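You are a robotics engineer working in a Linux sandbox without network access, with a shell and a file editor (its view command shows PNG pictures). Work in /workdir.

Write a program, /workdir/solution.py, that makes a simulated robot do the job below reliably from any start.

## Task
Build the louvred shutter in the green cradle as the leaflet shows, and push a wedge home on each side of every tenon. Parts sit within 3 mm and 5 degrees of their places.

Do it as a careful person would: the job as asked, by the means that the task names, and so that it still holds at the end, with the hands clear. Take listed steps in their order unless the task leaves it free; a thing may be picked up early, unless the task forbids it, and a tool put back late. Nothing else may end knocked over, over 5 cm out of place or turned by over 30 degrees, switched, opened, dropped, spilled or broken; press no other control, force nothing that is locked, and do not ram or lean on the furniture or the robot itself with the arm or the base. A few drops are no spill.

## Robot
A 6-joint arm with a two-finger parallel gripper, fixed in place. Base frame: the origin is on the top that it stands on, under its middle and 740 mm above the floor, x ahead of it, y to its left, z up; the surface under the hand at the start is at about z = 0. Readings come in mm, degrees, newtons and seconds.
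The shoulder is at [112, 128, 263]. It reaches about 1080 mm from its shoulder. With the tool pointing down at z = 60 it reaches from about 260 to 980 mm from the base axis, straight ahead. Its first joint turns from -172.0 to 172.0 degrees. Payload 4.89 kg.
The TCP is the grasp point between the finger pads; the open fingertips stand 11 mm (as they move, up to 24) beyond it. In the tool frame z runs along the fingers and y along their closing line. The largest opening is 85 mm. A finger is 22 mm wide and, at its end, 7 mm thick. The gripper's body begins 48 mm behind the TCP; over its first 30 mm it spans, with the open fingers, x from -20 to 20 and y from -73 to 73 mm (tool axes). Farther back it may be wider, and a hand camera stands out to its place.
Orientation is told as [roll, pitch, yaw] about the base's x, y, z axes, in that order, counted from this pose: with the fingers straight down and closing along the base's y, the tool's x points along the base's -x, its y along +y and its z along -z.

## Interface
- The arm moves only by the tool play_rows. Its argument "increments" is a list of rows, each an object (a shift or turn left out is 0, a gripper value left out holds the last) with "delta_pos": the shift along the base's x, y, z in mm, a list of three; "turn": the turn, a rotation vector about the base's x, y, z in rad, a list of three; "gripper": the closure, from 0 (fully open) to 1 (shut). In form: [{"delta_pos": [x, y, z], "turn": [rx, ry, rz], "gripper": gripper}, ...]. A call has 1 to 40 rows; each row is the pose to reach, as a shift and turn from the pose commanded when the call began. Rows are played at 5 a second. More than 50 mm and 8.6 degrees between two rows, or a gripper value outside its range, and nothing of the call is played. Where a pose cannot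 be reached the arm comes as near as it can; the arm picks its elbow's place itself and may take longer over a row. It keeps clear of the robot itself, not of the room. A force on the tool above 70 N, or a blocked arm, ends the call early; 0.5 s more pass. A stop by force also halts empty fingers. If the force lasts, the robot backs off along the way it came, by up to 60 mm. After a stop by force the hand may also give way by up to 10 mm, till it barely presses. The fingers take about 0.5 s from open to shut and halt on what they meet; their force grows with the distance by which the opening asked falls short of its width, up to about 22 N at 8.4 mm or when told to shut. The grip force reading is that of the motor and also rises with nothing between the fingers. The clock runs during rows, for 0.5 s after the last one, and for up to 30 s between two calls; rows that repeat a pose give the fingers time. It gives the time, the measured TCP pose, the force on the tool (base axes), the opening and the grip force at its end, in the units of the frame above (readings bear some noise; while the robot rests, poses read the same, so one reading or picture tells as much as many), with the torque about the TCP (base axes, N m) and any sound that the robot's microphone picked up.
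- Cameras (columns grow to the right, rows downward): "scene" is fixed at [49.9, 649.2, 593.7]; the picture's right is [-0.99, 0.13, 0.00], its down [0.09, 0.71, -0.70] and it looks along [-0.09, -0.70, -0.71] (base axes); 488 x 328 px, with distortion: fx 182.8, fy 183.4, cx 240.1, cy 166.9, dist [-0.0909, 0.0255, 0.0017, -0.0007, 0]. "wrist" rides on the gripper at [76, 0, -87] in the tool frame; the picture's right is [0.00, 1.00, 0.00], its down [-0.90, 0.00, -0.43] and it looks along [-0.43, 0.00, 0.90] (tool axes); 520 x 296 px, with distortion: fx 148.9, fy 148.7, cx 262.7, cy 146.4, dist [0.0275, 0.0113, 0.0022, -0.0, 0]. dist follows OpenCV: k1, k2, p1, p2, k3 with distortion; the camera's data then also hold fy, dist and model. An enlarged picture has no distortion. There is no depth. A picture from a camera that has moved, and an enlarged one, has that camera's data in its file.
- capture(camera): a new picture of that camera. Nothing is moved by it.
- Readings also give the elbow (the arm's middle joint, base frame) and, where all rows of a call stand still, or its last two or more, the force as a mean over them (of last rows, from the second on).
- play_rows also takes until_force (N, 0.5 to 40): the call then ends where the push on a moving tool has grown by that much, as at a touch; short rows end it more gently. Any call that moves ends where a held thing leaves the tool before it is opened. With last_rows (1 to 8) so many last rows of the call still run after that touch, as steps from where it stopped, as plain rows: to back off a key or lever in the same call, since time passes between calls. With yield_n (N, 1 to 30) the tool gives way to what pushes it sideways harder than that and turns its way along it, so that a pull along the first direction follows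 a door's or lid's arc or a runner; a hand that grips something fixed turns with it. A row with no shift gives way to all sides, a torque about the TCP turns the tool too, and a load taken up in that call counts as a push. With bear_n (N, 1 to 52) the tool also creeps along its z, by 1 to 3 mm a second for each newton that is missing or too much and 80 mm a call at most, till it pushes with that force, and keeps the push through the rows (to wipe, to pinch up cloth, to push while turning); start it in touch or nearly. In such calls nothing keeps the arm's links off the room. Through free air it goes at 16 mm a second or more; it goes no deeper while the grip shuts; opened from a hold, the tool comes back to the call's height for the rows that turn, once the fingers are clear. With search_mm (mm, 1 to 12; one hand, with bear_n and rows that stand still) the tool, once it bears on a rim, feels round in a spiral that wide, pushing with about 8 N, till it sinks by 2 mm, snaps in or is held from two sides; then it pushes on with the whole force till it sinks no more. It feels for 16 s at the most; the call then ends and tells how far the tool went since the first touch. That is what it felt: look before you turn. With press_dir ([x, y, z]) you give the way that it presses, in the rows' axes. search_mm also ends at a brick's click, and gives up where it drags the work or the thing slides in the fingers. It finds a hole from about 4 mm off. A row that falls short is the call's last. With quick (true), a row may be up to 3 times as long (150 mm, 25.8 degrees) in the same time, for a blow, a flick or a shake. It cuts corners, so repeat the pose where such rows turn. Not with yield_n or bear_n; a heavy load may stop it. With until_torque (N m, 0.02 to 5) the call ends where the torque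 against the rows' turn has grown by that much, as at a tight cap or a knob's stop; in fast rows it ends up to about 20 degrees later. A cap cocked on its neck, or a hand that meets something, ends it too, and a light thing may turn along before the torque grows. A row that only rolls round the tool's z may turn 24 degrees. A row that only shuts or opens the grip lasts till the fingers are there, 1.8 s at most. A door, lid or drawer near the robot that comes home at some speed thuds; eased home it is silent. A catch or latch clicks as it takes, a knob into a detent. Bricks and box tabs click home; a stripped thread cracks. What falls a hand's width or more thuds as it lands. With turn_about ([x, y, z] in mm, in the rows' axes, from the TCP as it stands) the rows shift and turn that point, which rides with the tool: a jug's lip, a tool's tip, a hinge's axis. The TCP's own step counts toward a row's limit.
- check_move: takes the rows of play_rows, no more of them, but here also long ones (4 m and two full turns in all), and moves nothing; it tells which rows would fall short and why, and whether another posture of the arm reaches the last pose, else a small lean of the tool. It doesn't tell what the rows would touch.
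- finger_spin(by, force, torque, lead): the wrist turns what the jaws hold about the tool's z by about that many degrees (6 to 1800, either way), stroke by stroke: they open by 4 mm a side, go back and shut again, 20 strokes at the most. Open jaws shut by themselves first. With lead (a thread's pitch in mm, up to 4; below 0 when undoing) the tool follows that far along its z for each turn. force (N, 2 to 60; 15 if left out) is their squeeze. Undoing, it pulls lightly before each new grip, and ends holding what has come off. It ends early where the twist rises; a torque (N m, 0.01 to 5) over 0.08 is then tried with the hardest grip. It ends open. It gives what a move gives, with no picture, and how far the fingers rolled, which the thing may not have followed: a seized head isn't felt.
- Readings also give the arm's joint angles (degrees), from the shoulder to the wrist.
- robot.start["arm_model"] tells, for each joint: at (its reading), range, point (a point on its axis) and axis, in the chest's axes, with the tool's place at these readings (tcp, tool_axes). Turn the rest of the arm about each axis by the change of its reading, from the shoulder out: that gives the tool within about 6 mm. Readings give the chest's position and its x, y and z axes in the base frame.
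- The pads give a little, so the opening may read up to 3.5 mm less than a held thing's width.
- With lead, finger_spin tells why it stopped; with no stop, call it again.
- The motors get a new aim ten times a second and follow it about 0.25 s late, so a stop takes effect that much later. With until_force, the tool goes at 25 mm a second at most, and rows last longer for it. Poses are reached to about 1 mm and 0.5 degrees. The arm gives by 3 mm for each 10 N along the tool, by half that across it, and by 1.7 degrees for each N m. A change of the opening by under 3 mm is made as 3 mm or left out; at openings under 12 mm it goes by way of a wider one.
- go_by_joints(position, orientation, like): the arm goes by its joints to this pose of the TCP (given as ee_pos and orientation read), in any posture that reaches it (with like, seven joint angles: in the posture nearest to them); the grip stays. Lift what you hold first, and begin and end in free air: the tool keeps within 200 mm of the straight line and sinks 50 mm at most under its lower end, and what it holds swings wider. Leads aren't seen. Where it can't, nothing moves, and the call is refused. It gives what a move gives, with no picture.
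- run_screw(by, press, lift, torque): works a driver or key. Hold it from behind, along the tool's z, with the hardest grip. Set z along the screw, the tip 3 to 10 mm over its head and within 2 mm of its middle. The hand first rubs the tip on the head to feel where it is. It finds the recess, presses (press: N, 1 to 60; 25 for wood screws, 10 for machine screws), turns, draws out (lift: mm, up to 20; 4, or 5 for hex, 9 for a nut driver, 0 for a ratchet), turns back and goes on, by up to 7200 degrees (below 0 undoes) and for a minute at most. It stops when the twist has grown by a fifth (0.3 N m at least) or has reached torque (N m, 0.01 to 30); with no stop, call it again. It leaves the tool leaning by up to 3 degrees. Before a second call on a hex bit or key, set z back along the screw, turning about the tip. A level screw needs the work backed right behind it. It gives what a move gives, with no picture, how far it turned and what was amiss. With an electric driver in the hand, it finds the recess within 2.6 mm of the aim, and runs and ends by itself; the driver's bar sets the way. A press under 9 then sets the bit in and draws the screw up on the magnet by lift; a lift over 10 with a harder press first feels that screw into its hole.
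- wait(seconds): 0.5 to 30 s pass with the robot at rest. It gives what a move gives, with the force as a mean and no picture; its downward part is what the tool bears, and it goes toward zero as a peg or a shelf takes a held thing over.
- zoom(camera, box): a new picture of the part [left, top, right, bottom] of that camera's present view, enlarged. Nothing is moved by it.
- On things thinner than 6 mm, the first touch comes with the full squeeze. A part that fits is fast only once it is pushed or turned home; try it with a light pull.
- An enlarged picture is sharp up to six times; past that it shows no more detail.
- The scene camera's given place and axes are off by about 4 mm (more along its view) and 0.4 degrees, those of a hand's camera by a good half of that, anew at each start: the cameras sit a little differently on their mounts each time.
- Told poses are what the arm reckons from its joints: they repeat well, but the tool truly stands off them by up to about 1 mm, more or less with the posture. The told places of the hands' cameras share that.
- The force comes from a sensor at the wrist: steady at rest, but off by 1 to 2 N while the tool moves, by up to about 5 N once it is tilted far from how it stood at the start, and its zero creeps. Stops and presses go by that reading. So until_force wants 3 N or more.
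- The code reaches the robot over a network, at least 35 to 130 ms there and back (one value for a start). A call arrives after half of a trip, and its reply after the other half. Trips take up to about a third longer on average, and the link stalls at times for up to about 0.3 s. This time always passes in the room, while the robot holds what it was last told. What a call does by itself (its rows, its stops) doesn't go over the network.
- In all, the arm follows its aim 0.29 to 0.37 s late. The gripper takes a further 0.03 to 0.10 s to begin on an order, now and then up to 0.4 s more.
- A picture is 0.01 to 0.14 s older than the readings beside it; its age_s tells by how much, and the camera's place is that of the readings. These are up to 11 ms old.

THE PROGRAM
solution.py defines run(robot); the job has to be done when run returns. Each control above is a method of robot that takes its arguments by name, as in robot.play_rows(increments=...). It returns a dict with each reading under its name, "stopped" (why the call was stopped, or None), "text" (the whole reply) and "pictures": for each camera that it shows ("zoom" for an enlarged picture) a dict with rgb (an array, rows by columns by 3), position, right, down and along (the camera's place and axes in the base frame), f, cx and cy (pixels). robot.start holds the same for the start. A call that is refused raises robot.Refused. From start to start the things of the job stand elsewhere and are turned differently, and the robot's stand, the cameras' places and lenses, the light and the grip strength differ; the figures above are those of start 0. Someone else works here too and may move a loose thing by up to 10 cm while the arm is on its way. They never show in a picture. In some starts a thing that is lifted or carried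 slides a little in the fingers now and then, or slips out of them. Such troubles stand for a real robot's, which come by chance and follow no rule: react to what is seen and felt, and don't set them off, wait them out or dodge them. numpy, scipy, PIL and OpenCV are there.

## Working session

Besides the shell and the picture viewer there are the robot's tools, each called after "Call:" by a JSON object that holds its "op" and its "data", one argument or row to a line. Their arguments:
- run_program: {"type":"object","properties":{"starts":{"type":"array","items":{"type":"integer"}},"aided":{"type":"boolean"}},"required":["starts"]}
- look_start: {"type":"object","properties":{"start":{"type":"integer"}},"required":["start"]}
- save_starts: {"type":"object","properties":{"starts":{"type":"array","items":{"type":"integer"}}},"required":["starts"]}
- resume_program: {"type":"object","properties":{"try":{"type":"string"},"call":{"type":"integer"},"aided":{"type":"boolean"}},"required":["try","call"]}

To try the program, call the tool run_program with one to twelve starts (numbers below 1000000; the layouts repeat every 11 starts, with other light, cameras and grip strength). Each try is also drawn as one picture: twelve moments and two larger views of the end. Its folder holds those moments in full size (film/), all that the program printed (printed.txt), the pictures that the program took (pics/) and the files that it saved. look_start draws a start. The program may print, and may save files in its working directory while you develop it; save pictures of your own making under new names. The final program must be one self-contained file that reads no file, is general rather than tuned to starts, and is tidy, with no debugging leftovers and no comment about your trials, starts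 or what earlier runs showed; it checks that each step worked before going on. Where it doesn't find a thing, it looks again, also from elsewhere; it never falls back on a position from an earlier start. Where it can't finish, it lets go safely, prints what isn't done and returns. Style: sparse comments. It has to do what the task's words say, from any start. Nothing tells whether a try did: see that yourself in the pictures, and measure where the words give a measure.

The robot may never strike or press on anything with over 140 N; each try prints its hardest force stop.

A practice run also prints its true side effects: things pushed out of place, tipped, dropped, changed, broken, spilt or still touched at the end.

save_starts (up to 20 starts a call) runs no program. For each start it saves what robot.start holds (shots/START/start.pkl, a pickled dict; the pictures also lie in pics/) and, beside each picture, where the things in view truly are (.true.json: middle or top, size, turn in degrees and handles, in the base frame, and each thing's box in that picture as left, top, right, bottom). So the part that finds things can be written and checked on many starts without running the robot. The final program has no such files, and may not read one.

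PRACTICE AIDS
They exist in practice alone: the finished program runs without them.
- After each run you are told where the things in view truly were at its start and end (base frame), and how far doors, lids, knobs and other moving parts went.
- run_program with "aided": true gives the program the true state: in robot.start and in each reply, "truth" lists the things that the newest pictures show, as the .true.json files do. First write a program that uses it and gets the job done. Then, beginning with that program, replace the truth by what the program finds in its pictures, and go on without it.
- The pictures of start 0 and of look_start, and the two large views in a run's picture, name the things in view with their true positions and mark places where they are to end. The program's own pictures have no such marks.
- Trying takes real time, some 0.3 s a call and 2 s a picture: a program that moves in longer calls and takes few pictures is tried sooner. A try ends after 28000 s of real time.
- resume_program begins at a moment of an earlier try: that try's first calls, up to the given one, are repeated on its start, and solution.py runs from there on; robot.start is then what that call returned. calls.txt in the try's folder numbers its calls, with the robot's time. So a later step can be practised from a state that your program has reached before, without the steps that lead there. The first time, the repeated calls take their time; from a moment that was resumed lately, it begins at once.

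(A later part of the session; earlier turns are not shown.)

```bash
cd /workdir/dev; cat e_plan.py e_scout.py
```

```text
# ---------------------------------------------------------------- moving clear of things

TABLE = Boxes.spans((-1500, 1500, -1500, 1500, -60, 0))
# Space that is left to the room, in the cradle's frame: the walls, the shelf and its brackets.
ROOM = Boxes.spans((-1200, 1200, 385, 700, 0, 1500), (-1200, 1200, 165, 700, 585, 1200),
                   (-1200, 1200, 355, 700, 450, 585), (-900, -650, -900, 700, 0, 1500), (650, 900, -900, 700, 0, 1500))
MARGIN = 22.0


class Thing:
    """Something on the table. It is known once it was seen from close by, and sure while that pose holds."""

    def __init__(self, shape, T, sure=True, known=True):
        self.name, self.shape, self.T = NAMES.get(shape), shape, T
        self.sure, self.known, self.seat = sure, known, None

    @property
    def solid(self):
        return self.shape.solid.at(self.T)

    @property
    def place(self):
        return self.T[:3, 3]


class Pilot:
    """Knows what stands where and finds free ways for the arm."""

    def __init__(self, arm):
        self.arm = arm
        self.things, self.room, self.unseen = [], Boxes(), Boxes()
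        self.held, self.grip = None, None

    def bulk(self, *but):
        return Boxes.join(t.solid for t in self.things if t not in but and t is not self.held)

    def obstacles(self, *but):
        return self.bulk(*but) + self.room + self.unseen + TABLE

    def load(self):
        return self.held.shape.solid.at(self.grip) if self.held else Boxes()

    @staticmethod
    def slack(q, hand, obstacles):
        """How far the arm and the hand (boxes in the tool's frame) keep off the obstacles."""
        if q is None:
            return -np.inf
        T, links = arm_frames(q)
        hand = hand.at(T)
        if not self_clear(q, links, hand):
            return -np.inf
        return min(hand.gap(obstacles, MARGIN), links[1:].gap(obstacles, MARGIN + 8) - 8)

    def route(self, goal, width):
        """Joint angles along a free way to the goal, or None."""
        hand, obstacles = hand_boxes(width) + self.load(), self.obstacles()
        start, ends = self.arm.aim, [joints_for(self.arm.aim), joints_for(goal)]
        if ends[0] is None:
            ends[0] = self.arm.q
        gaps = [self.slack(q, hand, obstacles) for q in ends]
        if gaps[1] < 1:
            return None
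        cramped, gaps[0] = np.isinf(gaps[0]), max(gaps[0], -5)

        def free(a, b, margin):
            steps = int(np.abs((b - a) * (1, 1, 1, 0.5, 0.5, 0.25)).max() / 1.5) + 1
            for k in sorted(range(1, steps + 1), key=lambda k: -(k & -k)):
                q = a + (b - a) * k / steps
                p = arm_frames(q)[0][:3, 3]
                near = [norm(p - T[:3, 3]) for T in (start, goal)]
                need = min(margin, *(min(gap - 1, margin / 2) + 0.12 * max(0, d - 25) for gap, d in zip(gaps, near)))
                slack = self.slack(q, hand, obstacles)
                # Close to its own body, the arm may stay that close while it gets away.
                if slack < need and not (np.isinf(slack) and near[0] < 60 and (cramped or margin < 10)):
                    return False
            return True

        def raised(T, height):
            inward = unit((SHOULDER - T[:3, 3]) * (1, 1, 0))
            for pull in (0, 0.3, 0.7, -0.4, -1):
                q = joints_for(shifted(T, max(0, height - T[2, 3]) * (Z + pull * inward)))
                if self.slack(q, hand, obstacles) > -np.inf:
                    return q

        def ways():
            # The empty hand crosses above whatever may have been moved.
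            high = not self.held and norm((goal - start)[:2, 3]) > 100
            for height in [180, 220] * high + [0, *range(90, 420, 40)]:
                yield [ends[0], raised(start, height), raised(goal, height), ends[1]]
            random, detours = np.random.default_rng(1), []
            lifts = [[raised(T, T[2, 3] + rise) for rise in (0, 50, 120)] + [joints_for(shifted(T, -60 * T[:3, 2]))]
                     for T in (start, goal)]
            for _ in range(400):
                a, b = (options[random.integers(4)] for options in lifts)
                if a is not None and b is not None:
                    via = a + (b - a) * random.uniform(0.1, 0.9, 6) + random.normal(size=6) * (12, 12, 12, 12, 8, 15)
                    way = [ends[0], a, np.clip(via, JOINT_LOW + 2, JOINT_HIGH - 2), b, ends[1]]
                    if arm_frames(way[2])[0][2, 3] < 480:
                        detours.append(way)
            yield from sorted(detours, key=lambda way: np.linalg.norm(np.diff(way, axis=0), axis=1).sum())

        for margin in (MARGIN - 1, 9):
            for way in ways():
                if all(q is not None for q in way) and all(free(a, b, margin) for a, b in zip(way, way[1:])):
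                    return way
        return None

    def travel(self, goal, opening=None):
        """Goes to the goal through free air, starting and ending softly."""
        arm = self.arm
        width = arm.width if opening is None else opening
        way = self.route(goal, width)
        if way is None:
            raise Trouble("no free way")
        fine = [way[0]] + [a + (b - a) * k / 24 for a, b in zip(way, way[1:]) for k in range(1, 25)]
        poses = [arm_frames(q)[0] for q in fine]
        rows = np.cumsum([1e-6] + [max(np.array(apart(A, B)) / (46, 8)) + 1e-6 for A, B in zip(poses, poses[1:])])
        count = int(np.ceil(rows[-1] + 1.5))
        pace = np.minimum(1.0, 0.2 + 0.45 * np.minimum(np.arange(count) + 0.5, np.arange(count)[::-1]))
        marks = np.cumsum(pace) / pace.sum() * rows[-1]
        path = [arm_frames([np.interp(m, rows, joint) for joint in np.transpose(fine)])[0] for m in marks[:-1]]
        if not arm.play([arm.aim] * 2 * (width < arm.width - 10) + path + [goal], opening):
            raise Trouble("the way was cut short")

    def viewpoints(self, points, distance, directions, but=(), yaws=range(0, 360, 15)):
        """Tool poses from which the camera sees the points along one of the directions, best first."""
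        points = np.reshape(points, (-1, 3))
        middle = (points.min(0) + points.max(0)) / 2
        hand, obstacles, bulk = hand_boxes(self.arm.width) + self.load(), self.obstacles(), self.bulk(*but)
        options = []
        for direction, yaw, pitch, roll in itertools.product(directions, yaws, (0, 12, -14, 26, -28, 40), (0, 16, -16)):
            R = tool_turn(yaw, pitch, roll)
            axes = R @ LENS[:3, :3]
            local = unit(direction) @ axes
            flat = np.clip(local[:2] / max(local[2], 0.1), (-0.4, -0.55), (0.4, -0.22))
            ray = axes @ unit([*flat, 1])
            T = pose(middle - distance * ray - R @ LENS[:3, 3], R)
            q = joints_for(T)
            if q is not None:
                turn = np.abs(q - self.arm.q).max()
                options.append((angle(ray, direction) + 0.12 * (abs(pitch) + abs(roll)) + 0.08 * turn, T, q))
        options.sort(key=lambda option: option[0])
        ranked = []
        for cost, T, q in options:
            if len(ranked) > 2 and cost > ranked[2][0]:
                break
            if self.slack(q, hand, obstacles) < MARGIN - 4:
                continue
            camera = T @ LENS
            local = apply(inv(camera), points)
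            hidden = (bulk + hand.grown(3).at(T) + STAND + arm_frames(q)[1][:2]).hide(camera[:3, 3], points, 3.0)
            hidden |= (np.abs(local[:, :2]) > local[:, 2:] * (1.5, 0.85)).any(1)
            ranked = sorted(ranked + [(cost + 90 * hidden.mean(), T)], key=lambda option: option[0])
        return [T for _, T in ranked[:4]]

    def face(self, points, distance, directions=(-Z,), but=(), **limits):
        """Goes where the points can be seen."""
        for stretch in (1.0, 1.3, 0.8, 1.7):
            for T in self.viewpoints(points, distance * stretch, directions, but, **limits):
                if self.route(T, self.arm.width) is not None:
                    return self.travel(T)
        raise Trouble("no place to look from")

    def look(self, points, distance, directions=(-Z,), but=(), **limits):
        self.face(points, distance, directions, but, **limits)
        return self.arm.picture(points)


# ---------------------------------------------------------------- finding the kit


class Lost(Trouble):
    """A part is not where it was thought to be."""

    def __init__(self, part, why):
        super().__init__(f"the {part.name} {why}")
        self.part = part


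def area(T, hx, hy, heights=(0,), step=30):
    xs, ys = (np.linspace(-h, h, 2 + int(2 * h / step)) for h in (hx, hy))
    return apply(T, list(itertools.product(xs, ys, heights)))


BEHIND = level(0, 183, 0)


class Scout(Pilot):
    """Finds the cradle, the boards and the parts."""

    def __init__(self, arm):
        super().__init__(arm)
        self.cradle, self.site, self.cast = None, None, 0.0
        self.decoys, self.last_lost = collections.defaultdict(list), {}

    def loose(self, shape):
        return [t for t in self.things if t.shape is shape and not t.seat]

    def missing(self, shape):
        return KIT[shape] - sum(t.shape is shape for t in self.things)

    def on_table(self, points, margin=0):
        within = (np.abs(apply(inv(self.site), points)[..., :2] + (0, 15)) < vec(610, 370) + margin).all(-1)
        return within & (np.linalg.norm(points - SHOULDER, axis=-1) < 1080 + margin)

    def boards(self):
        return [t for t in self.things if t.shape in BOARDS]

    def stage(self):
        """The upper stile once it is fitted: a wedge may come to lie on it."""
        return Boxes.join(t.solid for t in self.things if t.shape is UPPER and t.seat)

    def floors(self):
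        return Boxes.join(t.solid for t in self.boards() + [self.cradle]) + self.stage()

    def floor(self, p):
        return float(tops_under(self.floors(), p))

    def hunt(self, shape, pictures):
        return Hunt(shape, pictures, self, self.bulk(self.cradle, *self.boards()), self.on_table)

    def at_rest(self, shape, T):
        """The nearest pose in which the shape rests flat on what is under it."""
        rest = max(shape.rests, key=lambda rest: rest[2, :3] @ T[2, :3])
        up = T[:3, :3] @ rest[2, :3]
        return pose((*T[:2, 3], self.floor(T[:3, 3]) + rest[2, 3]), rot(cross(up, Z), angle(up, Z)) @ T[:3, :3])

    def find_site(self):
        """Finds the cradle, and from three views of it how the wrist camera sits on its mount."""
        arm = self.arm
        pictures = [Picture(arm.robot.start["pictures"]["scene"]), Picture(arm.lens, arm)]
        C = find_cradle(pictures)
        for yaw in (40, -40):
            if C is None:
                arm.play([pose(arm.aim[:3, 3], tool_turn(yaw))])
                pictures += [Picture(arm.robot.capture(camera=name)["pictures"][name], rider)
                             for name, rider in (("scene", None), ("wrist", arm))]
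                C = find_cradle(pictures)
        if C is None:
            raise Trouble("the cradle is not in sight")
        self.cradle = Thing(CRADLE, C)
        self.things, self.site, self.room = [self.cradle], C, ROOM.at(C)
        self.unseen = Boxes.spans((-650, 650, -450, 400, 0, 145)).at(C) + LEAFLET.solid.grown((75, 25, 25)).at(C @ BEHIND)
        pictures = [self.look(area(C, 180, 80, [12]), 280, but=self.things, yaws=[heading(C[:3, 0]) + yaw])
                    for yaw in (90, 0, 270)]
        tries = []
        for depth in [0] + both(2, 4.5, 7):
            arm.mount = pose(depth * Z)
            tries.append((Fit(CRADLE, C, pictures, resting(C, 5, 1.5), calibrate=True), arm.mount))
        fit, arm.mount = max(tries, key=lambda option: option[0].support)
        say('cradle', fm(fit.T), fit.support, fm(arm.mount))
        if fit.support < 0.4:
            raise Trouble("the cradle is not recognised")
        self.cradle.T = fit.T

    def scan(self, x, y, hx, hy, distance, slants, zoom):
        """Pictures of a stretch of the table from each of the slants."""
        points = area(self.site @ level(x, y, 0), hx, hy, (0, 60))
        raised = self.stage().corners().reshape(-1, 3)
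        raised = raised[(np.abs(apply(inv(self.site), raised)[:, :2] - (x, y)) < (hx, hy)).all(1)]
        points, pictures = np.vstack([points[self.on_table(points, 20)], np.repeat(raised, 6, 0)]), []
        for slant in slants:
            try:
                self.face(points[::7], distance, [self.site[:3, :3] @ vec(*slant, -1)], self.things)
            except Trouble:
                continue
            pictures += self.arm.mosaic(points, zoom)
        return pictures

    def survey(self):
        pictures = self.scan(-380, -20, 240, 300, 420, [(0, 0), (0, 0.6), (-0.6, 0)], 2.2)
        pictures += self.scan(380, -60, 240, 320, 420, [(0, 0), (0, 0.55), (0, -0.55)], 2.6)
        table = area(self.cradle.T @ level(0, -110, 0), 600, 260)[None]
        warmth = [sample(p, tints(p)[0] - tints(p)[2], table)[p.holds(table)] for p in pictures]
        self.cast = float(np.percentile(np.concatenate(warmth), 35))
        self.find_leaflet(pictures)
        self.find_boards(pictures)
        for shape in KIT:
            self.gather(shape, pictures)
        for shape in (LOWER, UPPER, RAIL, SLAT):
            self.seek(shape, self.cradle.place)
            if self.missing(shape):
                raise Trouble(f"a {NAMES[shape]} is not to be found")
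        self.unseen = Boxes()

    def find_leaflet(self, pictures):
        """Finds the leaflet's stand behind the cradle; the room's walls go by it."""
        guesses = [self.cradle.T @ BEHIND @ level(x, y, 0) for x in [0] + both(30, 60, 90) for y in (0, 25, -25)]
        fits = []
        for T in guesses:
            fits.append(Fit(LEAFLET, T, pictures, resting(T, 12, 2)))
            if fits[-1].support > 0.7:
                break
        fit = max(fits, key=lambda fit: fit.support)
        say('leaflet', len(fits), round(fit.support, 2), fm(inv(self.cradle.T) @ fit.T))
        if fit.support < 0.5:
            raise Trouble("the leaflet is not to be found")
        self.things.append(Thing(LEAFLET, fit.T))
        self.site = fit.T @ inv(BEHIND)
        self.room = ROOM.at(self.site)

    def find_boards(self, pictures):
        """Finds the two boards and the parts that stand in their racks."""
        hunt, kinds = self.hunt(SLAT_BOARD, pictures), list(BOARDS)
        while kinds:
            score, T = hunt.best()
            if score < 0.4:
                raise Trouble("a parts board is not to be found")
            hunt.strike(T)
            fits = []
            for kind, yaw in itertools.product(kinds, (0, 180)):
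                stocked, (shape, places) = Shape().include(kind, np.eye(4)), BOARDS[kind]
                for place in places:
                    stocked.include(shape, place)
                fits.append((Fit(stocked, T @ level(0, 0, 0, yaw), pictures, resting(T, 5, 2), self.bulk()), kind))
            fit, kind = max(fits, key=lambda option: option[0].support)
            say('board', round(score, 2), [round(f.support, 2) for f, _ in fits], fm(fit.T))
            kinds.remove(kind)
            self.things.append(Thing(kind, fit.T))
            shape, places = BOARDS[kind]
            poses = fit.T @ np.array(places)
            scores = self.hunt(shape, pictures).scores(poses)
            say('  racked', scores)
            self.things += [Thing(shape, T) for T in poses[scores > 0]]

    def gather(self, shape, pictures):
        """Adds the missing parts of a kind that the pictures show."""
        if not self.missing(shape):
            return
        hunt = self.hunt(shape, pictures)
        for _ in range(self.missing(shape) + 2):
            score, T = hunt.best()
            say('hunt', NAMES[shape], round(score, 2), T is not None and fm(T))
            if score < 0.22:
                return
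            kind, T = self.which_stile(T, pictures) if shape in STILES else (shape, T)
            hunt.strike(T)
            if self.missing(kind):
                self.things.append(Thing(kind, T, sure=False, known=False))
            if not self.missing(shape):
                return

    def which_stile(self, T, pictures):
        """Tells the stiles apart by their slots. Another part at a stile's end may have drawn the pose along."""
        fits = []
        for x in [0] + both(25, 50, 75, 100):
            guess = T @ level(x, 0, 0)
            fits += [(Fit(kind, guess, pictures, freedom(guess, (10, 3, 3), (3, 2, 2)), self.bulk()), kind)
                     for kind in STILES]
            fit, kind = max(fits, key=lambda option: option[0].support + 0.04 * (option[1] is LOWER))
            if fit.support > 0.72:
                break
        say('  stile', len(fits), NAMES[kind], round(fit.support, 2))
        return kind, fit.T

    def seek(self, shape, near):
        """Searches for the missing parts of a kind, first round a place and then all over the table."""
        first = apply(inv(self.site), near)[:2]
        others = sorted(itertools.product((-400, 0, 400), (-200, 140)), key=lambda middle: norm(middle - first))
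        for slants in ([(0, 0), (0.1, 0.6), (0.55, -0.2)], [(-0.55, 0.2), (-0.1, -0.55), (0.4, 0.4)]):
            for x, y in [first] + others:
                if not self.missing(shape):
                    return
                pictures = self.scan(x, y, 220, 200, 340, slants, 2.6 if shape is WEDGE else 1.6)
                if pictures:
                    self.gather(shape, pictures)

    def close_up(self, part, slant):
        """A picture from beside the part (or, with a small slant, from above one of its ends)."""
        length = part.T[:3, 0 if part.shape in STILES else 2]
        side = unit(cross(length, Z) if abs(length[2]) < 0.7 else part.T[:3, 1] * (1, 1, 0))
        side = slant * (side if slant > 0.5 else cross(Z, side))
        points = part.solid.grown(10).corners()
        points[..., 2] = np.maximum(points[..., 2], part.solid.corners()[..., 2].min() + 4)
        return self.look(points, 135 + 0.8 * part.shape.size, [side - Z, -side - Z], [part])

    def inspect(self, part):
        """Looks at a loose part from close by and settles how it lies."""
        try:
            before, pictures = part.T, [self.close_up(part, 0.35), self.close_up(part, 0.9)]
        except Trouble:
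            raise Lost(part, "cannot be seen from close by")
        self.recognise(part, pictures)
        if abs(part.T[2, 2]) < 0.7 and abs(before[:3, 2] @ part.T[:3, 2]) < 0.9 or apart(before, part.T)[0] > 12:
            self.recognise(part, pictures + [self.close_up(part, 0.9)])
        part.sure = part.known = True

    def recognise(self, part, pictures):
        shape, size, others = part.shape, part.shape.size, self.bulk(part)
        match = Match(shape, pictures, self, self.bulk(part, self.cradle, *self.boards()), part.T)
        score, T = match.best()
        if score < 0.1:
            raise Lost(part, "is not where it was seen")
        turns = [np.eye(3)]
        if shape in (RAIL, WEDGE):
            turns = [rot(X, flip) @ rot(Z, roll) for flip in (0, 180)[:1 + (abs(T[2, 2]) < 0.7)] for roll in (0, 90)]
        shift, turn, fits = 1 + size / 40, 2 + 100 / size, []
        for R in turns:
            flat = self.at_rest(shape, T @ pose(R=R))
            fits += [Fit(shape, flat, pictures, resting(flat, 1.5 * shift, turn, 0.4), others),
                     Fit(shape, T @ pose(R=R), pictures, resting(T, shift, turn, 2, 1 + 60 / size), others)]
        scores = match.scores(np.array([fit.T for fit in fits]))
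        fit = fits[np.argmax([fit.support - 0.06 * (k % 2) for k, fit in enumerate(fits)] + scores)]
        say('inspect', part.name, round(score, 2), [f'{f.support:.2f}+{s:.2f}' for f, s in zip(fits, scores)], fm(fit.T), 'tilt', round(angle(fit.T[:3, 2], Z), 1))
        if fit.support < 0.4:
            raise Lost(part, "is not recognised")
        part.T = fit.T
```

```bash
cd /workdir/dev; cat f_hand.py
```

```text
# ---------------------------------------------------------------- picking and fitting parts


class Seat:
    """Where a part is let go: its pose on the first of the marks, how far it has sunk below the rim by then,
    the push that it takes, the offset from which it is first sighted, and how far it then drops by itself."""

    def __init__(self, marks, local, depth=0, push=0, hover=(0, 0, 0), drop=0):
        self.marks, self.base = marks, marks[0] if marks else None
        self.local, self.depth, self.push, self.hover, self.drop = local, depth, push, vec(*hover), drop

    @property
    def T(self):
        return self.base.T @ self.local if self.base else self.local

    def both_ways(self):
        return [self, Seat(self.marks, self.local @ level(0, 0, 0, 180), self.depth, self.push, self.hover, self.drop)]


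class Fitter(Scout):
    NUDGES = [(0, 0), (0, 0.9), (0, -0.9), (1.4, 0), (-1.4, 0), (0, 0), (0.9, 1.8), (-0.9, -1.8), (-2.4, 0.5), (2.4, -0.5)]

    def __init__(self, arm):
        super().__init__(arm)
        self.grasp, self.taken, self.failed = None, None, []

    def room_at(self, T, widths, obstacles, way):
        """The least slack of the hand at a pose and on the way out of it."""
        least = MARGIN
        for d in way:
            q = joints_for(shifted(T, d))
            for width in widths if not norm(d) else widths[:1]:
                least = min(least, self.slack(q, hand_boxes(width), obstacles))
                if least < 0.5:
                    return least
        return least

    def holds_of(self, part):
        """The grasps that can take the part as it lies: (cost, its pose, grasp, opening)."""
        obstacles, found = self.obstacles(part), []
        for turn, grasp in itertools.product(part.shape.turns, part.shape.grasps):
            T = part.T @ turn @ grasp.pick
            if T[2, 2] > -0.5 or abs((part.T @ grasp.tool)[2, 1]) > 0.3 or joints_for(T) is None:
                continue
            for gap in (18, 9):
                way = [0 * Z, -15 * T[:3, 2], -45 * T[:3, 2], 30 * Z]
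                room = self.room_at(T, (grasp.width + gap, grasp.width), obstacles, way)
                if room >= 0.5:
                    cost = grasp.cost + 18 - gap + 3 * max(0, 5 - room) + 20 * self.failed.count(grasp)
                    found.append((cost, part.T @ turn, grasp, grasp.width + gap))
                    break
        return sorted(found, key=lambda hold: hold[0])

    def choose(self, part, seats, holds):
        """The best hold that also serves one of the seats: (cost, hold, seat), or None."""
        obstacles, bulk, best = self.obstacles(part), self.bulk(part), (np.inf, None, None)
        for hold in holds:
            cost, T, grasp, _ = hold
            for rank, seat in enumerate(seats):
                if cost + rank / 4 >= best[0]:
                    break
                tool = seat.T @ grasp.tool
                q = joints_for(tool)
                if q is None or tool[2, 2] > -0.5 or abs(tool[2, 1]) > 0.1:
                    continue
                way = [0 * Z, 20 * Z, (seat.depth + 30) * Z + seat.hover, 15 * Z - 40 * tool[:3, 2]]
                room = self.room_at(tool, (grasp.width + 9, grasp.width), obstacles, way)
                if room < 0.5:
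                    continue
                low = part.shape.solid.at(seat.T).corners().reshape(-1, 3)
                low = low[low[:, 2] < low[:, 2].min() + 1] + (seat.depth + 4) * Z
                hidden = bulk.hide((tool @ LENS)[:3, 3] + (seat.depth + 4) * Z, low).mean()
                twist = abs(q[5] - joints_for(T @ grasp.pick)[5])
                total = cost + rank / 4 + 3 * max(0, 6 - room) + 25 * hidden + twist / 40
                if total < best[0]:
                    best = total, hold, seat
        return best if best[1] else None

    def shove_poses(self, part, d):
        """The tool's poses with the shut fingertips behind a lying part and just off its floor, the most upright first."""
        obstacles, tips, poses = self.obstacles(part), finger_boxes(0).corners().reshape(-1, 3), []
        foot, across = vec(*part.place[:2], self.floor(part.place) + 2), cross(Z, d)
        for lean, yaw, rolled in itertools.product([0] + both(15, 28, 40), (90, 270, 0, 180), (0, 1)):
            R = tool_turn(heading(d) + yaw, lean * (1 - rolled), lean * rolled)
            low = tips @ R.T
            low = low[low[:, 2] < low[:, 2].min() + 0.1]
            for side in [0] + both(3, 6, 9)[:int(np.ptp(low @ across) / 3.5)] if lean or not rolled else []:
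                T = pose(foot - low.mean(0) + side * across, R)
                while hand_boxes(0).at(T).gap(part.solid, 5) < 4:
                    T = shifted(T, -2 * d)
                if self.room_at(T, [0], obstacles, [0 * Z, 25 * Z]) >= 1:
                    poses.append((abs(lean) + abs(side), T))
                    break
        return poses

    def shoves(self, part):
        """Ways to push a lying part along: (cost, the tool's first pose, the shift)."""
        obstacles, lifted, found = self.obstacles(part), shifted(part.T, 2 * Z), []
        bearing = heading(min(self.boards() + [self.cradle], key=lambda thing: norm(thing.place - part.place)).T[:3, 0])
        least = min(0.3, part.shape.solid.at(lifted).gap(obstacles, 1) - 0.3)
        for way in range(0, 360, 15):
            d, able = rot(Z, bearing + way) @ X, None
            for length in range(15, 151, 15):
                moved = part.shape.solid.at(shifted(lifted, length * d))
                if moved.gap(obstacles, 1) < least or self.floor(part.place + length * d) != self.floor(part.place):
                    break
                able = self.shove_poses(part, d) if able is None else able
                while able and self.room_at(able[0][1], [0], obstacles, [(length + 5) * d, length * d + 25 * Z]) < 1:
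                    able = able[1:]
                if able and length % 30 == 0:
                    found.append((able[0][0] + length / 3 - 2 * moved.gap(self.bulk(part), 15), able[0][1], length * d))
        return sorted(found, key=lambda shove: shove[0])

    def line(self, goal, step, opening=None, **options):
        return self.arm.play(between(self.arm.aim, goal, step, 3), opening, **options)

    def rise(self, by, step, **options):
        return self.line(shifted(self.arm.aim, by * Z), step, **options)

    def touch(self, depth):
        """Feels downward; True if something was met."""
        self.rise(-depth, 1.5, until_force=4)
        return bool(self.arm.stopped)

    def bear(self, force, depth):
        """Pushes downward, giving way by the depth at most; True once the force is reached.

        The loaded arm gives outward too, so it is steered against that."""
        arm, start = self.arm, self.arm.T[:3, 3].copy()
        way = unit((SHOULDER - start) * (1, 1, 0)) * 0.12 - Z
        for _ in range(16):
            drift = arm.T[:3, 3] - start
            if arm.force[2] > force or -drift[2] > depth:
                break
            step = np.clip((force - arm.force[2]) / 3, 2, 5) * way - 0.7 * np.clip(drift, -1, 1) * (1, 1, 0)
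            if not self.line(shifted(arm.aim, step), 1.3):
                return False
            self.st('bear ' + str((arm.T[:2, 3] - start[:2]).round(1)), start[2] - arm.T[2, 3])
        return arm.force[2] > force

    def feel_round(self):
        """Searches in a spiral for the hole on whose rim the held part stands."""
        arm = self.arm
        if arm.play([arm.aim] * 2, bear_n=10, search_mm=3, press_dir=[0, 0, -1]):
            arm.aim = shifted(arm.T, -GIVE * arm.force)

    def shove(self, part, first, shift):
        arm = self.arm
        self.travel(shifted(first, 25 * Z), 0)
        self.check_place(part)
        part.sure = False
        if self.line(shifted(first, 3 * Z), 5, until_force=4) and self.touch(8):
            self.st('shove floor', arm.T[2, 3] - first[2, 3])
            self.rise(1.8, 2)
            self.line(shifted(arm.aim, shift + 5 * unit(shift)), 4, until_force=7)
            self.st('shoved', (arm.T - first)[:3, 3] @ unit(shift))
            part.T = shifted(part.T, max(0, (arm.T - first)[:3, 3] @ unit(shift) - 5) * unit(shift))
            self.line(shifted(arm.aim, 2 * Z - 3 * unit(shift)), 4)
        self.rise(25, 8)

    def check_place(self, part):
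        """Makes sure, from where the hand is, that the part still lies as it did."""
        picture = self.arm.picture(part.solid.corners(), 1.3)
        fit = Fit(part.shape, part.T, [picture], resting(part.T, 2.5, 3, 0.1, 0.6), self.bulk(part))
        say('pre', part.name, fm(inv(part.T) @ fit.T), round(fit.support, 2), fit.count)
        if fit.count > 10 and (fit.support < 0.42 or apart(fit.T, part.T)[0] > 5):
            raise Lost(part, "is not where it was")
        part.T = fit.T

    def check_hold(self):
        if abs(self.arm.width + 1 - self.grasp.width) > 4.5 or self.arm.squeeze < 8:
            part, self.held = self.held, None
            part.T = self.arm.T @ self.grip
            raise Lost(part, "is not in the fingers")

    def reach_down(self, part, grasp, opening):
        """Brings the open fingers round the part; gives the tool's pose that belongs to the grasp."""
        arm, tool = self.arm, part.T @ grasp.pick
        lowest = [finger_boxes(width).at(tool).corners()[..., 2].min() for width in (opening, grasp.width)]
        floor = self.floor(part.place)
        low = lowest[1] - floor < 3
        goal = shifted(tool, 2.5 * Z * low)
        self.line(shifted(goal, -38 * tool[:3, 2]), 10)
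        if not self.line(goal, 4, until_force=7):
            left = (goal[:3, 3] - arm.T[:3, 3]) @ tool[:3, 2]
            self.line(shifted(arm.T, Z if left < 2.5 else -45 * tool[:3, 2]), 10)
            if left >= 2.5:
                raise Lost(part, "is not where the fingers went")
        if low and self.touch(5.5 + lowest[0] - floor):
            # A thin part is taken with the fingertips just off the surface, whose height is felt.
            tool = shifted(tool, (arm.T[2, 3] - tool[2, 3] + lowest[0] - floor) * Z)
            self.st('floor', tool[2, 3] - goal[2, 3] + 2.5)
            self.rise(lowest[0] - lowest[1] + 1.0, 2)
        return tool

    def pick(self, part, hold):
        arm = self.arm
        _, part.T, grasp, opening = hold
        tool = part.T @ grasp.pick
        self.failed.append(grasp)
        self.travel(shifted(tool, -45 * tool[:3, 2]), opening)
        self.failed.pop()
        self.check_place(part)
        self.failed.append(grasp)
        tool = self.reach_down(part, grasp, opening)
        self.st('down')
        arm.play([arm.aim] * 4, 0)
        self.st('shut')
        self.held, self.grasp = part, grasp
        off = inv(tool) @ arm.T
        self.grip = self.taken = inv(grasp.tool @ pose(off[:3, 3] * (1, 0, 1)))
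        self.check_hold()
        self.failed.pop()
        self.rise(20, 4, until_force=14)
        self.st('lift')
        self.check_hold()
        if self.room_at(arm.aim, [arm.width], self.obstacles(), [25 * Z]) > 1:
            self.rise(25, 12)
            self.check_hold()

    def find_held(self, picture, lenient):
        """Settles how the part sits in the fingers: as it was taken, unless it is seen to have slid."""
        part, shape = self.held, self.held.shape
        T, bulk = picture.tool @ self.taken, self.bulk()
        pads = T @ self.grasp.pads
        fit = Fit(shape, T, [picture], freedom(pads, (1.3, 1, 0), (0.5, 0.6 if shape is WEDGE else 2, 0.7)), bulk)
        loose = freedom(pads, (1.3 if shape in STILES else 4, 1, 4), (0.5, 4, 0.8))
        slid, fallen = (Fit(shape, shifted(T, -drop * Z), [picture], loose, bulk) for drop in (0, 11))
        if fallen.support > slid.support + 0.05 and shape is not WEDGE:
            slid = fallen
        say('  held', fm(inv(pads) @ fit.T @ inv(T) @ pads), round(fit.support, 2), fit.count, 'slid', fm(inv(pads) @ slid.T @ inv(T) @ pads), round(slid.support, 2))
        gain = slid.support - fit.support - 0.14 * (shape is WEDGE and not lenient)
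        part.T = slid.T if gain > 0.025 else fit.T
        self.grip = inv(picture.tool) @ part.T
        if gain > 0.1 and not lenient:
            self.taken = self.grip

    def sight(self, seat, goal, doubt=1.0, lenient=False):
        """Finds the held part and its base in one picture; gives the part's goal as that picture has it."""
        arm, part = self.arm, self.held
        self.check_hold()
        corners = part.shape.solid.at(arm.T @ self.grip).corners().reshape(-1, 3)
        mouth = apply(seat.T, part.shape.foot + seat.depth * Z + ring(30, 24, 0))
        picture = arm.picture(np.vstack([corners, mouth]))
        self.find_held(picture, lenient)
        if not seat.base:
            return goal
        marks, frame = Shape(), goal @ inv(seat.local)
        for thing in seat.marks:
            marks.include(thing.shape, inv(seat.base.T) @ thing.T)
        # Seen lengthwise, the edges of the cradle's ends lie too close together to be told apart.
        twists = freedom(goal, (doubt * (seat.base is not self.cradle), doubt, 0), (0, 0, 0.2 * doubt))
        fit = Fit(marks, frame, [picture], twists, self.bulk(*seat.marks) + part.solid, doubt >= 1)
        say('  base', fm(inv(seat.T) @ fit.T @ seat.local), round(fit.support, 2), fit.count)
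        return fit.T @ seat.local if fit.support > 0.5 and fit.count > 15 else goal

    def servo(self, goal):
        """Brings the held part's foot to the goal. The joints stick, so each try takes a short run-up."""
        arm, foot = self.arm, self.held.shape.foot
        tool = goal @ inv(self.grip)
        side = unit(cross(Z, tool[:3, 3] - SHOULDER))
        for k in range(5):
            arm.play([shifted(tool, 2 * (-1) ** k * side + 3 * Z)] * 2 + [tool])
            miss = apply(goal, foot) - apply(arm.T @ self.grip, foot)
            say('  servo', miss, round(apart(arm.T, tool)[1], 2))
            if norm(miss[:2]) < 0.3 + 0.05 * k and abs(miss[2]) < 1 or arm.force[2] > 3.5:
                break
            arm.aim = shifted(arm.aim, -miss * (0.5 if norm(miss) < 1.2 else 0.9))

    def height_over(self, goal):
        foot = self.held.shape.foot
        return (apply(self.arm.T @ self.grip, foot) - apply(goal, foot))[2]

    def insert(self, seat):
        """Lines the held part up by sight and lowers it by feel; where it meets the rim, it tries anew."""
        arm, part = self.arm, self.held
        hover = shifted(seat.T, (seat.depth + 30) * Z + seat.hover)
        self.travel(hover @ inv(self.grip))
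        for k, nudge in enumerate(self.NUDGES):
            if k == 0 or part.shape is WEDGE:
                self.line(hover @ inv(self.grip), 12)
                goal = self.sight(seat, seat.T, lenient=k in (3, 5, 7))
                if seat.hover[2]:
                    self.servo(shifted(goal, (seat.depth + 24 + seat.hover[2]) * Z))
                self.line(shifted(goal, (seat.depth + 6) * Z) @ inv(self.grip), 5, until_force=4)
            if part.shape is not WEDGE:
                goal = self.sight(seat, goal, 0.4)
            if self.height_over(goal) < seat.depth + 8 and not arm.stopped or k:
                self.servo(shifted(goal @ pose((*nudge, 0)), (seat.depth + 3) * Z))
                self.line(shifted(arm.aim, -9 * Z), 1.2, until_force=4)
            above = self.height_over(goal) - seat.depth
            self.st('rim', above)
            if -4 < above < 9 and part.shape not in STILES:
                if not -1.5 < above < 1:
                    # The foot stands on the rim, which tells how far the part has slid in the fingers.
                    self.grip = self.taken = self.grip @ pose((0, 0, np.clip(above, -1, 0.5) - above))
                if part.shape is not WEDGE:
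                    self.feel_round()
                    self.st('search', self.height_over(goal) - seat.depth)
            if self.height_over(goal) < seat.depth - 4 and self.press_in(seat, goal):
                part.T = shifted(seat.T, -seat.drop * Z)
                return
            self.line(shifted(arm.T, max(4, seat.depth + 5 - self.height_over(goal)) * Z), 3)
        raise Trouble(f"the {part.name} does not go in")

    def press_in(self, seat, goal):
        if self.height_over(goal) > 0.5:
            self.rise(-self.height_over(goal), 2, until_force=6)
        self.st('in', self.height_over(goal))
        if seat.push:
            self.bear(seat.push, max(0, self.height_over(goal)) + 4)
        self.check_hold()
        return self.height_over(goal) < (4.5 if seat.push else 3.5)

    def set_down(self, seat):
        arm, part = self.arm, self.held
        self.travel(shifted(seat.T, 30 * Z) @ inv(self.grip))
        self.sight(seat, seat.T)
        self.line(shifted(seat.T, 6 * Z) @ inv(self.grip), 5, until_force=5)
        self.touch(16)
        self.st('set', self.height_over(seat.T))
        part.T = seat.T

    def release(self):
        arm = self.arm
        self.rise(arm.T[2, 3] - arm.aim[2, 3] + 0.3, 2)
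        self.st('ease')
        arm.play([arm.aim] * 3, self.grasp.width + 9)
        self.held = None
        self.line(shifted(arm.aim, -16 * arm.aim[:3, 2]), 5)
        self.line(shifted(arm.aim, -24 * arm.aim[:3, 2] + 15 * Z), 15)

    def tip_poses(self, top):
        """The tool's poses with the shut fingertips on a point of the shutter, the best first."""
        obstacles, options = self.obstacles(), []
        for yaw, pitch in itertools.product(range(0, 360, 90), [0] + both(8, 16)):
            R = tool_turn(heading(self.cradle.T[:3, 0]) + yaw, pitch)
            T = pose(top - tip_reach(0) * R[:, 2] + 6 * abs(R[2, 0]) * Z, R)
            if self.room_at(T, [0], obstacles, [12 * Z, 30 * Z]) > 4:
                twist = abs(joints_for(shifted(T, 12 * Z))[5] - self.arm.q[5])
                options.append((abs(pitch) + 4 * (yaw % 180 == 0) + twist / 60, T))
        if not options:
            raise Trouble("no room to press")
        return [T for _, T in sorted(options, key=lambda option: option[0])]

    def press(self, top, force, unless_below=-np.inf):
        """Presses on a point with the shut fingertips; gives how far above the point they are then stopped."""
        arm = self.arm
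        for T in self.tip_poses(top)[:3]:
            self.travel(shifted(T, 22 * Z), 0)
            height = arm.T[2, 3] - T[2, 3] if self.touch(30) else None
            self.st('touch', height)
            done = height is None or height < unless_below or self.bear(force, 18)
            if done and arm.force[2] > 10:
                self.line(shifted(arm.T, 4 * Z), 4)
                height = arm.T[2, 3] - T[2, 3] if self.touch(9) else None
                self.st('retouch', height)
            self.line(shifted(T, 24 * Z), 10)
            if done:
                return height
        raise Trouble("the push could not be made")
```

```bash
cd /workdir/dev; cat g_job.py y_dev.py z_log.py; cat e16.py t50.py
```

```text
# ---------------------------------------------------------------- the job


STEPS = ([(LOWER, 0)] + [(SLAT, x) for x in SLOTS] + [(RAIL, x) for x in MORTISES] + [(UPPER, 0)]
         + [(WEDGE, x + side) for x in MORTISES for side in both(13.6)])


def off_reach(p):
    return abs(norm((p - SHOULDER)[:2]) - 545)


class Builder(Fitter):
    def __init__(self, arm):
        super().__init__(arm)
        self.done, self.driven = {}, set()
        self.felt, self.push = 0.0, 50

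    def spots(self, part):
        """Free level places on the table and the boards, the handiest first."""
        bulk, found = self.bulk(part) + STAND, []
        for x, y in itertools.product(range(-560, 561, 40), range(-240, 121, 40)):
            p = apply(self.site, (x, y, 0))
            room = Boxes([p + 101 * Z], [self.cradle.T[:3, :3]], [(50, 50, 100)]).gap(bulk, 2) > 0
            if room and off_reach(p) < 215:
                found.append((off_reach(p) + norm(p - part.place) / 4, p))
        return [p for _, p in sorted(found, key=lambda spot: spot[0])][:10]

    def rests(self, part, upright):
        """Seats in which a part can wait to be taken anew."""
        if upright and part.shape in (SLAT, WEDGE):
            boards = self.loose(SLAT_BOARD)
            if part.shape is SLAT:
                seats = [Seat(boards, level(x, y, BOARD + 55.5), 14, 8) for x, y in SLAT_PLACES]
            else:
                seats = [Seat(boards, level(x, y, BOARD + 20), 11, drop=3) for x, y in WEDGE_PLACES]
            return [way for seat in seats for way in seat.both_ways()
                    if all(norm(t.place - seat.T[:3, 3]) > 25 for t in self.loose(part.shape))]
        R = np.eye(3) if upright else part.T[:3, :3]
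        seats = [Seat([], self.at_rest(part.shape, pose(p, rot(Z, yaw) @ R)))
                 for p in self.spots(part) for yaw in range(0, 360, 30)]
        bulk = self.bulk(part)
        return [seat for seat in seats if part.shape.solid.at(shifted(seat.T, 2 * Z)).gap(bulk, 2) > 1]

    def plan(self, part, seat, relays=2):
        """The first move that brings the part towards the seat: (cost, hold, seat), or None."""
        holds = self.holds_of(part)
        move = self.choose(part, seat.both_ways(), holds)
        if move or not holds:
            return move and (move[0] - 2 * holds[0][0], *move[1:])
        for further in range(relays):
            rests = self.rests(part, upright=not further)
            for _ in range(8):
                move = self.choose(part, rests, holds)
                if not move:
                    break
                was, part.T = part.T, move[2].T
                onward = self.plan(part, seat, further)
                part.T = was
                if onward:
                    return move
                rests.remove(move[2])
        return None

    def next_move(self, shape, seat):
        """The handiest part and what to do with it: (part, hold, seat), or None."""
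        for relays in (0, 2):
            moves = [(move, part) for part in self.loose(shape) for move in [self.plan(part, seat, relays)] if move]
            if moves:
                (_, hold, target), part = min(moves, key=lambda move: move[0][0])
                return part, hold, target
        return None

    def next_shove(self, shape, seat):
        """A push after which one of the parts can be taken, else one that brings it nearer to mid-reach."""
        best = (10, None)
        for part in self.loose(shape):
            was = part.T
            for _, first, shift in self.shoves(part) if abs(was[2, 2]) < 0.7 else []:
                part.T = shifted(was, shift)
                onward, gain = self.plan(part, seat), off_reach(was[:3, 3]) - off_reach(part.place)
                part.T = was
                if onward:
                    return part, first, shift
                if gain > best[0]:
                    best = gain, (part, first, shift)
        if not best[1]:
            raise Trouble(f"no {NAMES[shape]} can be reached")
        return best[1]

    def place(self, seat):
        part = self.held
        if seat.base:
            self.insert(seat)
        else:
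            self.set_down(seat)
        part.sure = bool(seat.base) and not seat.drop
        self.release()

    def put_away(self):
        """Sets the held part down somewhere safe."""
        part = self.held
        self.check_hold()
        part.T = self.arm.T @ self.grip
        for rests in (self.rests(part, upright=True), self.rests(part, upright=False)):
            move = self.choose(part, rests, [(0, part.T, self.grasp, 0)])
            if move:
                try:
                    return self.place(move[2])
                except Lost:
                    raise
                except Trouble:
                    self.check_hold()
        self.touch(self.arm.T[2, 3])
        part.T = self.arm.T @ self.grip
        self.release()
        raise Lost(part, "had to be let go")

    def retrieve(self, part):
        """Forgets a part and searches for it, keeping above the stretch where it may be."""
        arm, reach = self.arm, 110 + part.shape.size
        self.things.remove(part)
        if part.known:
            self.last_lost[part.shape] = part.place
        else:
            self.decoys[part.shape].append(part.place)
        near = self.last_lost.get(part.shape, part.place)
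        arm.play([arm.aim] * 3, min(FULL_OPENING, arm.width + 10) if not arm.opening else None)
        self.unseen = Boxes.spans((-reach, reach, -reach, reach, 0, BOARD + 2 * min(part.shape.size, 67)))
        self.unseen = self.unseen.at(level(*near[:2], 0))
        try:
            self.seek(part.shape, near)
        finally:
            self.unseen = Boxes()

    def confirm(self, part):
        """Makes sure by sight that a part stays in its seat; in doubt, from a second side too."""
        twists = resting(part.T, 1, 0.5 + 40 / part.shape.size, 3 * (part.shape is WEDGE), 40 / part.shape.size)
        pictures = []
        for support, shift in ((0.56, 3.5), (0.48, 8)):
            pictures.append(self.close_up(part, 0.9) if pictures else self.arm.picture(part.solid.grown(4).corners()))
            fit = Fit(part.shape, part.T, pictures, twists, self.bulk(part))
            say('after', fm(inv(part.T) @ fit.T), round(fit.support, 2), fit.count)
            if fit.support > support and apart(fit.T, part.T)[0] < shift and norm((fit.T - part.T)[:2, 3]) < 3:
                return
        raise Lost(part, "did not stay in its place")

    def advance(self, shape, seat):
        """Moves one part nearer to the seat; gives the part once it is in there."""
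        if not self.loose(shape):
            self.seek(shape, self.last_lost.get(shape, self.cradle.place))
        for part in self.loose(shape):
            if not part.sure:
                self.inspect(part)
        move = self.next_move(shape, seat)
        if not move:
            part, first, shift = self.next_shove(shape, seat)
            say('== drag', part.place.round(), shift.round(), round(angle(first[:3, 2], -Z)), 'call', len(LOG._log))
            return self.shove(part, first, shift)
        part, hold, target = move
        say('== grasp', part.name, part.place.round(), round(hold[0], 1), hold[2].lean, hold[2].skew, hold[2].width, hold[2].pads[:3, 3].round(), 'to', target.T[:3, 3].round(), 'call', len(LOG._log))
        self.pick(part, hold)
        self.place(target)
        if target.base is not seat.base:
            return None
        self.confirm(part)
        return part

    def fill(self, shape, seat):
        """Puts a part into the seat, getting over what goes wrong on the way."""
        troubles = []
        for _ in range(24):
            try:
                if self.held:
                    self.put_away()
                part = self.advance(shape, seat)
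                if part:
                    part.seat = seat
                    return part
            except Trouble as trouble:
                say('!!', repr(trouble), 'call', len(LOG._log), self.arm.stopped)
                troubles.append(trouble)
                if len(troubles) > 9:
                    raise
                if isinstance(trouble, Lost):
                    self.retrieve(trouble.part)
        raise Trouble(f"the {NAMES[shape]} could not be brought to its place")

    def seat(self, step):
        shape, x = STEPS[step]
        if shape is LOWER:
            return Seat([self.cradle], level(0, 0, PLATE + 15), 18, 12)
        marks = [self.done[0], self.cradle]
        if shape is SLAT:
            return Seat(marks, level(x, 0, 56.5, 45), 14, 8, self.cradle.T[:3, :3] @ vec(14, -14, 0))
        if shape is RAIL:
            return Seat(marks, level(x, 0, 68.5), 13, 12, (0, 0, 80))
        if shape is UPPER:
            return Seat(marks, level(0, 0, 120), 30, 25)
        return Seat([self.done[STEPS.index((UPPER, 0))]], level(x, 0, 21), 11, drop=7)

    def settle(self, stile):
        """Measures where a stile has come to lie; True if it is all the way down."""
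        picture = self.look(stile.solid.corners(), 200, but=[stile])
        fit = Fit(stile.shape, stile.T, [picture], resting(stile.T, 1, 0.3), self.bulk(stile))
        say('stile', fm(inv(self.cradle.T) @ fit.T), round(fit.support, 2))
        if fit.support > 0.45:
            stile.T = fit.T
        if stile.shape is LOWER:
            return fit.support > 0.45
        heights = self.feel_level(stile, 0.3)
        if max(heights) > 2 or np.ptp(heights) > 1.5:
            return False
        self.felt = min(heights)
        return True

    def feel_level(self, stile, limit):
        """The upper stile's height near both ends, after pressing it down where it is above the limit."""
        heights = [self.press(apply(stile.T, (x, 0, 15)), 25, unless_below=limit) for x in both(90)]
        return [np.inf if height is None else height for height in heights]

    def take_back(self, step):
        part = self.done.pop(step)
        part.seat, part.sure = None, False
        return part

    def lies_flat(self):
        """Feels whether pushing the wedges has lifted the upper stile; if so, it is pressed down for a new round."""
        stile = self.done[STEPS.index((UPPER, 0))]
        if max(self.feel_level(stile, np.inf)) < self.felt + 1.5:
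            return True
        say('!! lifted')
        self.feel_level(stile, -np.inf)
        self.driven.clear()
        self.push = 25
        return False

    def drive(self, step):
        """Pushes a wedge home and feels that it stands no higher than a tight wedge does."""
        height = self.press(apply(self.done[step].seat.T, (0, 0, 10)), self.push)
        if height is None:
            self.retrieve(self.take_back(step))
        elif height < self.felt + 2.5:
            self.driven.add(step)
        elif self.lies_flat():
            self.take_back(step)

    def assemble(self):
        for _ in range(len(STEPS) + 5 * KIT[WEDGE]):
            save_state(self)
            free = [step for step in range(len(STEPS)) if step not in self.done]
            slack = [step for step, part in self.done.items() if part.shape is WEDGE and step not in self.driven]
            if free:
                self.done[free[0]] = part = self.fill(STEPS[free[0]][0], self.seat(free[0]))
                if part.shape in STILES and not self.settle(part):
                    say('!! not settled')
                    self.take_back(free[0])
            elif slack:
                self.drive(slack[0])
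            elif self.lies_flat():
                return
        raise Trouble("the parts do not stay home")

    def build(self):
        self.find_site()
        self.survey()
        self.assemble()

    def withdraw(self):
        """Lets go of what is held and lifts the hand clear."""
        try:
            if self.held:
                self.put_away()
        except Trouble:
            pass
        for rise in (90, 50):
            goal = shifted(self.arm.aim, rise * Z)
            if self.route(goal, self.arm.width) is not None:
                self.travel(goal)
                break

    def undone(self):
        left = [NAMES[shape] for step, (shape, _) in enumerate(STEPS) if step not in self.done]
        notes = [f"{left.count(name)} x {name} not fitted" for name in dict.fromkeys(left)]
        return notes + [f"{KIT[WEDGE] - len(self.driven)} x wedge not pushed home"] * (len(self.driven) < KIT[WEDGE])


def run(robot):
    builder = Builder(Arm(robot))
    try:
        builder.build()
    except (Trouble, robot.Refused) as trouble:
        print("Stopped:", trouble)
    try:
        builder.withdraw()
    except (Trouble, robot.Refused) as trouble:
        print("The hand could not withdraw:", trouble)
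    print("Not done: " + "; ".join(builder.undone()) if builder.undone() else "The shutter is built and wedged.")
np.set_printoptions(precision=2,suppress=True,linewidth=200)
import pickle,os
OUT=open('notes.txt','w')
def say(*a): print(*a,file=OUT,flush=True)
def fm(T): return f"{T[:3,3].round(1)}{np.degrees(log_rot(T[:3,:3])).round(1)}".replace('  ',' ').replace('  ',' ')
def _st(s,tag,h=None):
    a=s.arm; say('   ',tag,'' if h is None else f'h={h:.1f}','t',round(a.time),'aim-p',(a.aim[:3,3]-a.T[:3,3]).round(1),'F',a.force,'w',a.width,str(a.stopped or '')[:40],a.sound)
Pilot.st=_st
def save_state(p):
    a=p.arm; names={id(v):k for k,v in globals().items() if isinstance(v,Shape) and k.isupper()}; steps={id(t):k for k,t in p.done.items()}
    pickle.dump(dict(site=p.site,driven=p.driven,felt=p.felt,cast=p.cast,mount=a.mount,bias=a.bias,lens=a.lens,aim=a.aim,opening=a.opening,things=[(t.name,names[id(t.shape)],t.T,t.sure,steps.get(id(t))) for t in p.things]),open(f'state_{len(LOG._log)-1+globals().get("CALL0",0)}.pkl','wb'))
    say('-- state',len(LOG._log)-1+globals().get("CALL0",0),'done',len(p.done))
def load_state(robot,path):
    global CALL0
    CALL0=int(path.split('_')[-1][:-4]); st=pickle.load(open(path,'rb')); a=Arm.__new__(Arm); a.robot=robot; a.mount,a.bias,a.lens,a.aim,a.opening=(st[k] for k in ('mount','bias','lens','aim','opening')); a.wait(0.5)
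    p=Builder(a); p.things=[Thing(globals()[s],T) for n,s,T,_,_ in st['things']]; p.cast=st['cast']; p.cradle=p.things[0]; p.site=st['site']; p.room=ROOM.at(p.site); p.driven=st['driven']; p.felt=st.get('felt',-1.3)
    for t,x in zip(p.things,st['things']): t.sure=x[3]
    for k,t in sorted((x[4],t) for t,x in zip(p.things,st['things']) if x[4] is not None): t.seat=p.seat(k); p.done[k]=t
    return p


# ---- dev only
import pickle as _pickle, time as _time
class _Logged:
    def __init__(s,robot):
        s._r=robot; s.start=robot.start; s.Refused=robot.Refused; s._log=[('start',{},robot.start)]; s._n=0
    def __getattr__(s,name):
        def call(**kw):
            try: r=getattr(s._r,name)(**kw)
            except s.Refused as e:
                s._log.append((name,kw,str(e))); raise
            c=dict(r); c['pictures']={k:{a:b for a,b in v.items() if a!='rgb'} for k,v in r.get('pictures',{}).items()}
            s._log.append((name,kw,c)); return r
        return call
_read=Arm.read
def _rd(s,r):
    _read(s,r); s.time=r.get('time_s'); t=r.get('text',''); i=t.lower().find('sound'); s.sound=t[i:i+60] if i>=0 else ''
Arm.read=_rd
_run=run
def run(robot):
    global LOG
    LOG=r=_Logged(robot)
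    try: _run(r)
    finally: _pickle.dump(r._log,open('log.pkl','wb'))
def run(robot):
    p=load_state(robot,'/workdir/runs/029_start30/state_1049.pkl'); a=p.arm
    p.assemble()
    p.driven.clear(); p.assemble()
    # closing on the lying-like stile is not at hand here; only the wedges are pressed
    p.withdraw()
from lib import *
say=print
def offline(path):
    st=pickle.load(open(path,'rb')); a=FakeArm(); a.mount,a.aim,a.opening=st['mount'],st['aim'],st['opening']; a.T=a.aim; a.q=joints_for(a.aim); a.width=a.opening
    p=Builder(a); p.things=[Thing(globals()[s],T) for n,s,T,_,_ in st['things']]; p.cradle=p.things[0]; p.site=st['site']; p.room=ROOM.at(p.site)
    for k,t in sorted((x[4],t) for t,x in zip(p.things,st['things']) if x[4] is not None): t.seat=p.seat(k); p.done[k]=t
    return p
if __name__=='__main__':
    p=offline('/workdir/runs/029_start28/state_640.pkl'); w=p.loose(WEDGE)[0]; B=p.loose(SLAT_BOARD)[0]
    print(len(p.done),fmt(inv(B.T)@w.T),(inv(B.T)@w.T)[:3,:3].round(2),w.solid.gap(p.bulk(w),10), fmt(B.T))
    D=p.drags(w); print(len(D)); 
    for c,f,s in D[:12]: print(round(c),(inv(B.T)[:3,:3]@s).round(),round(angle(f[:3,2],-Z)))
```

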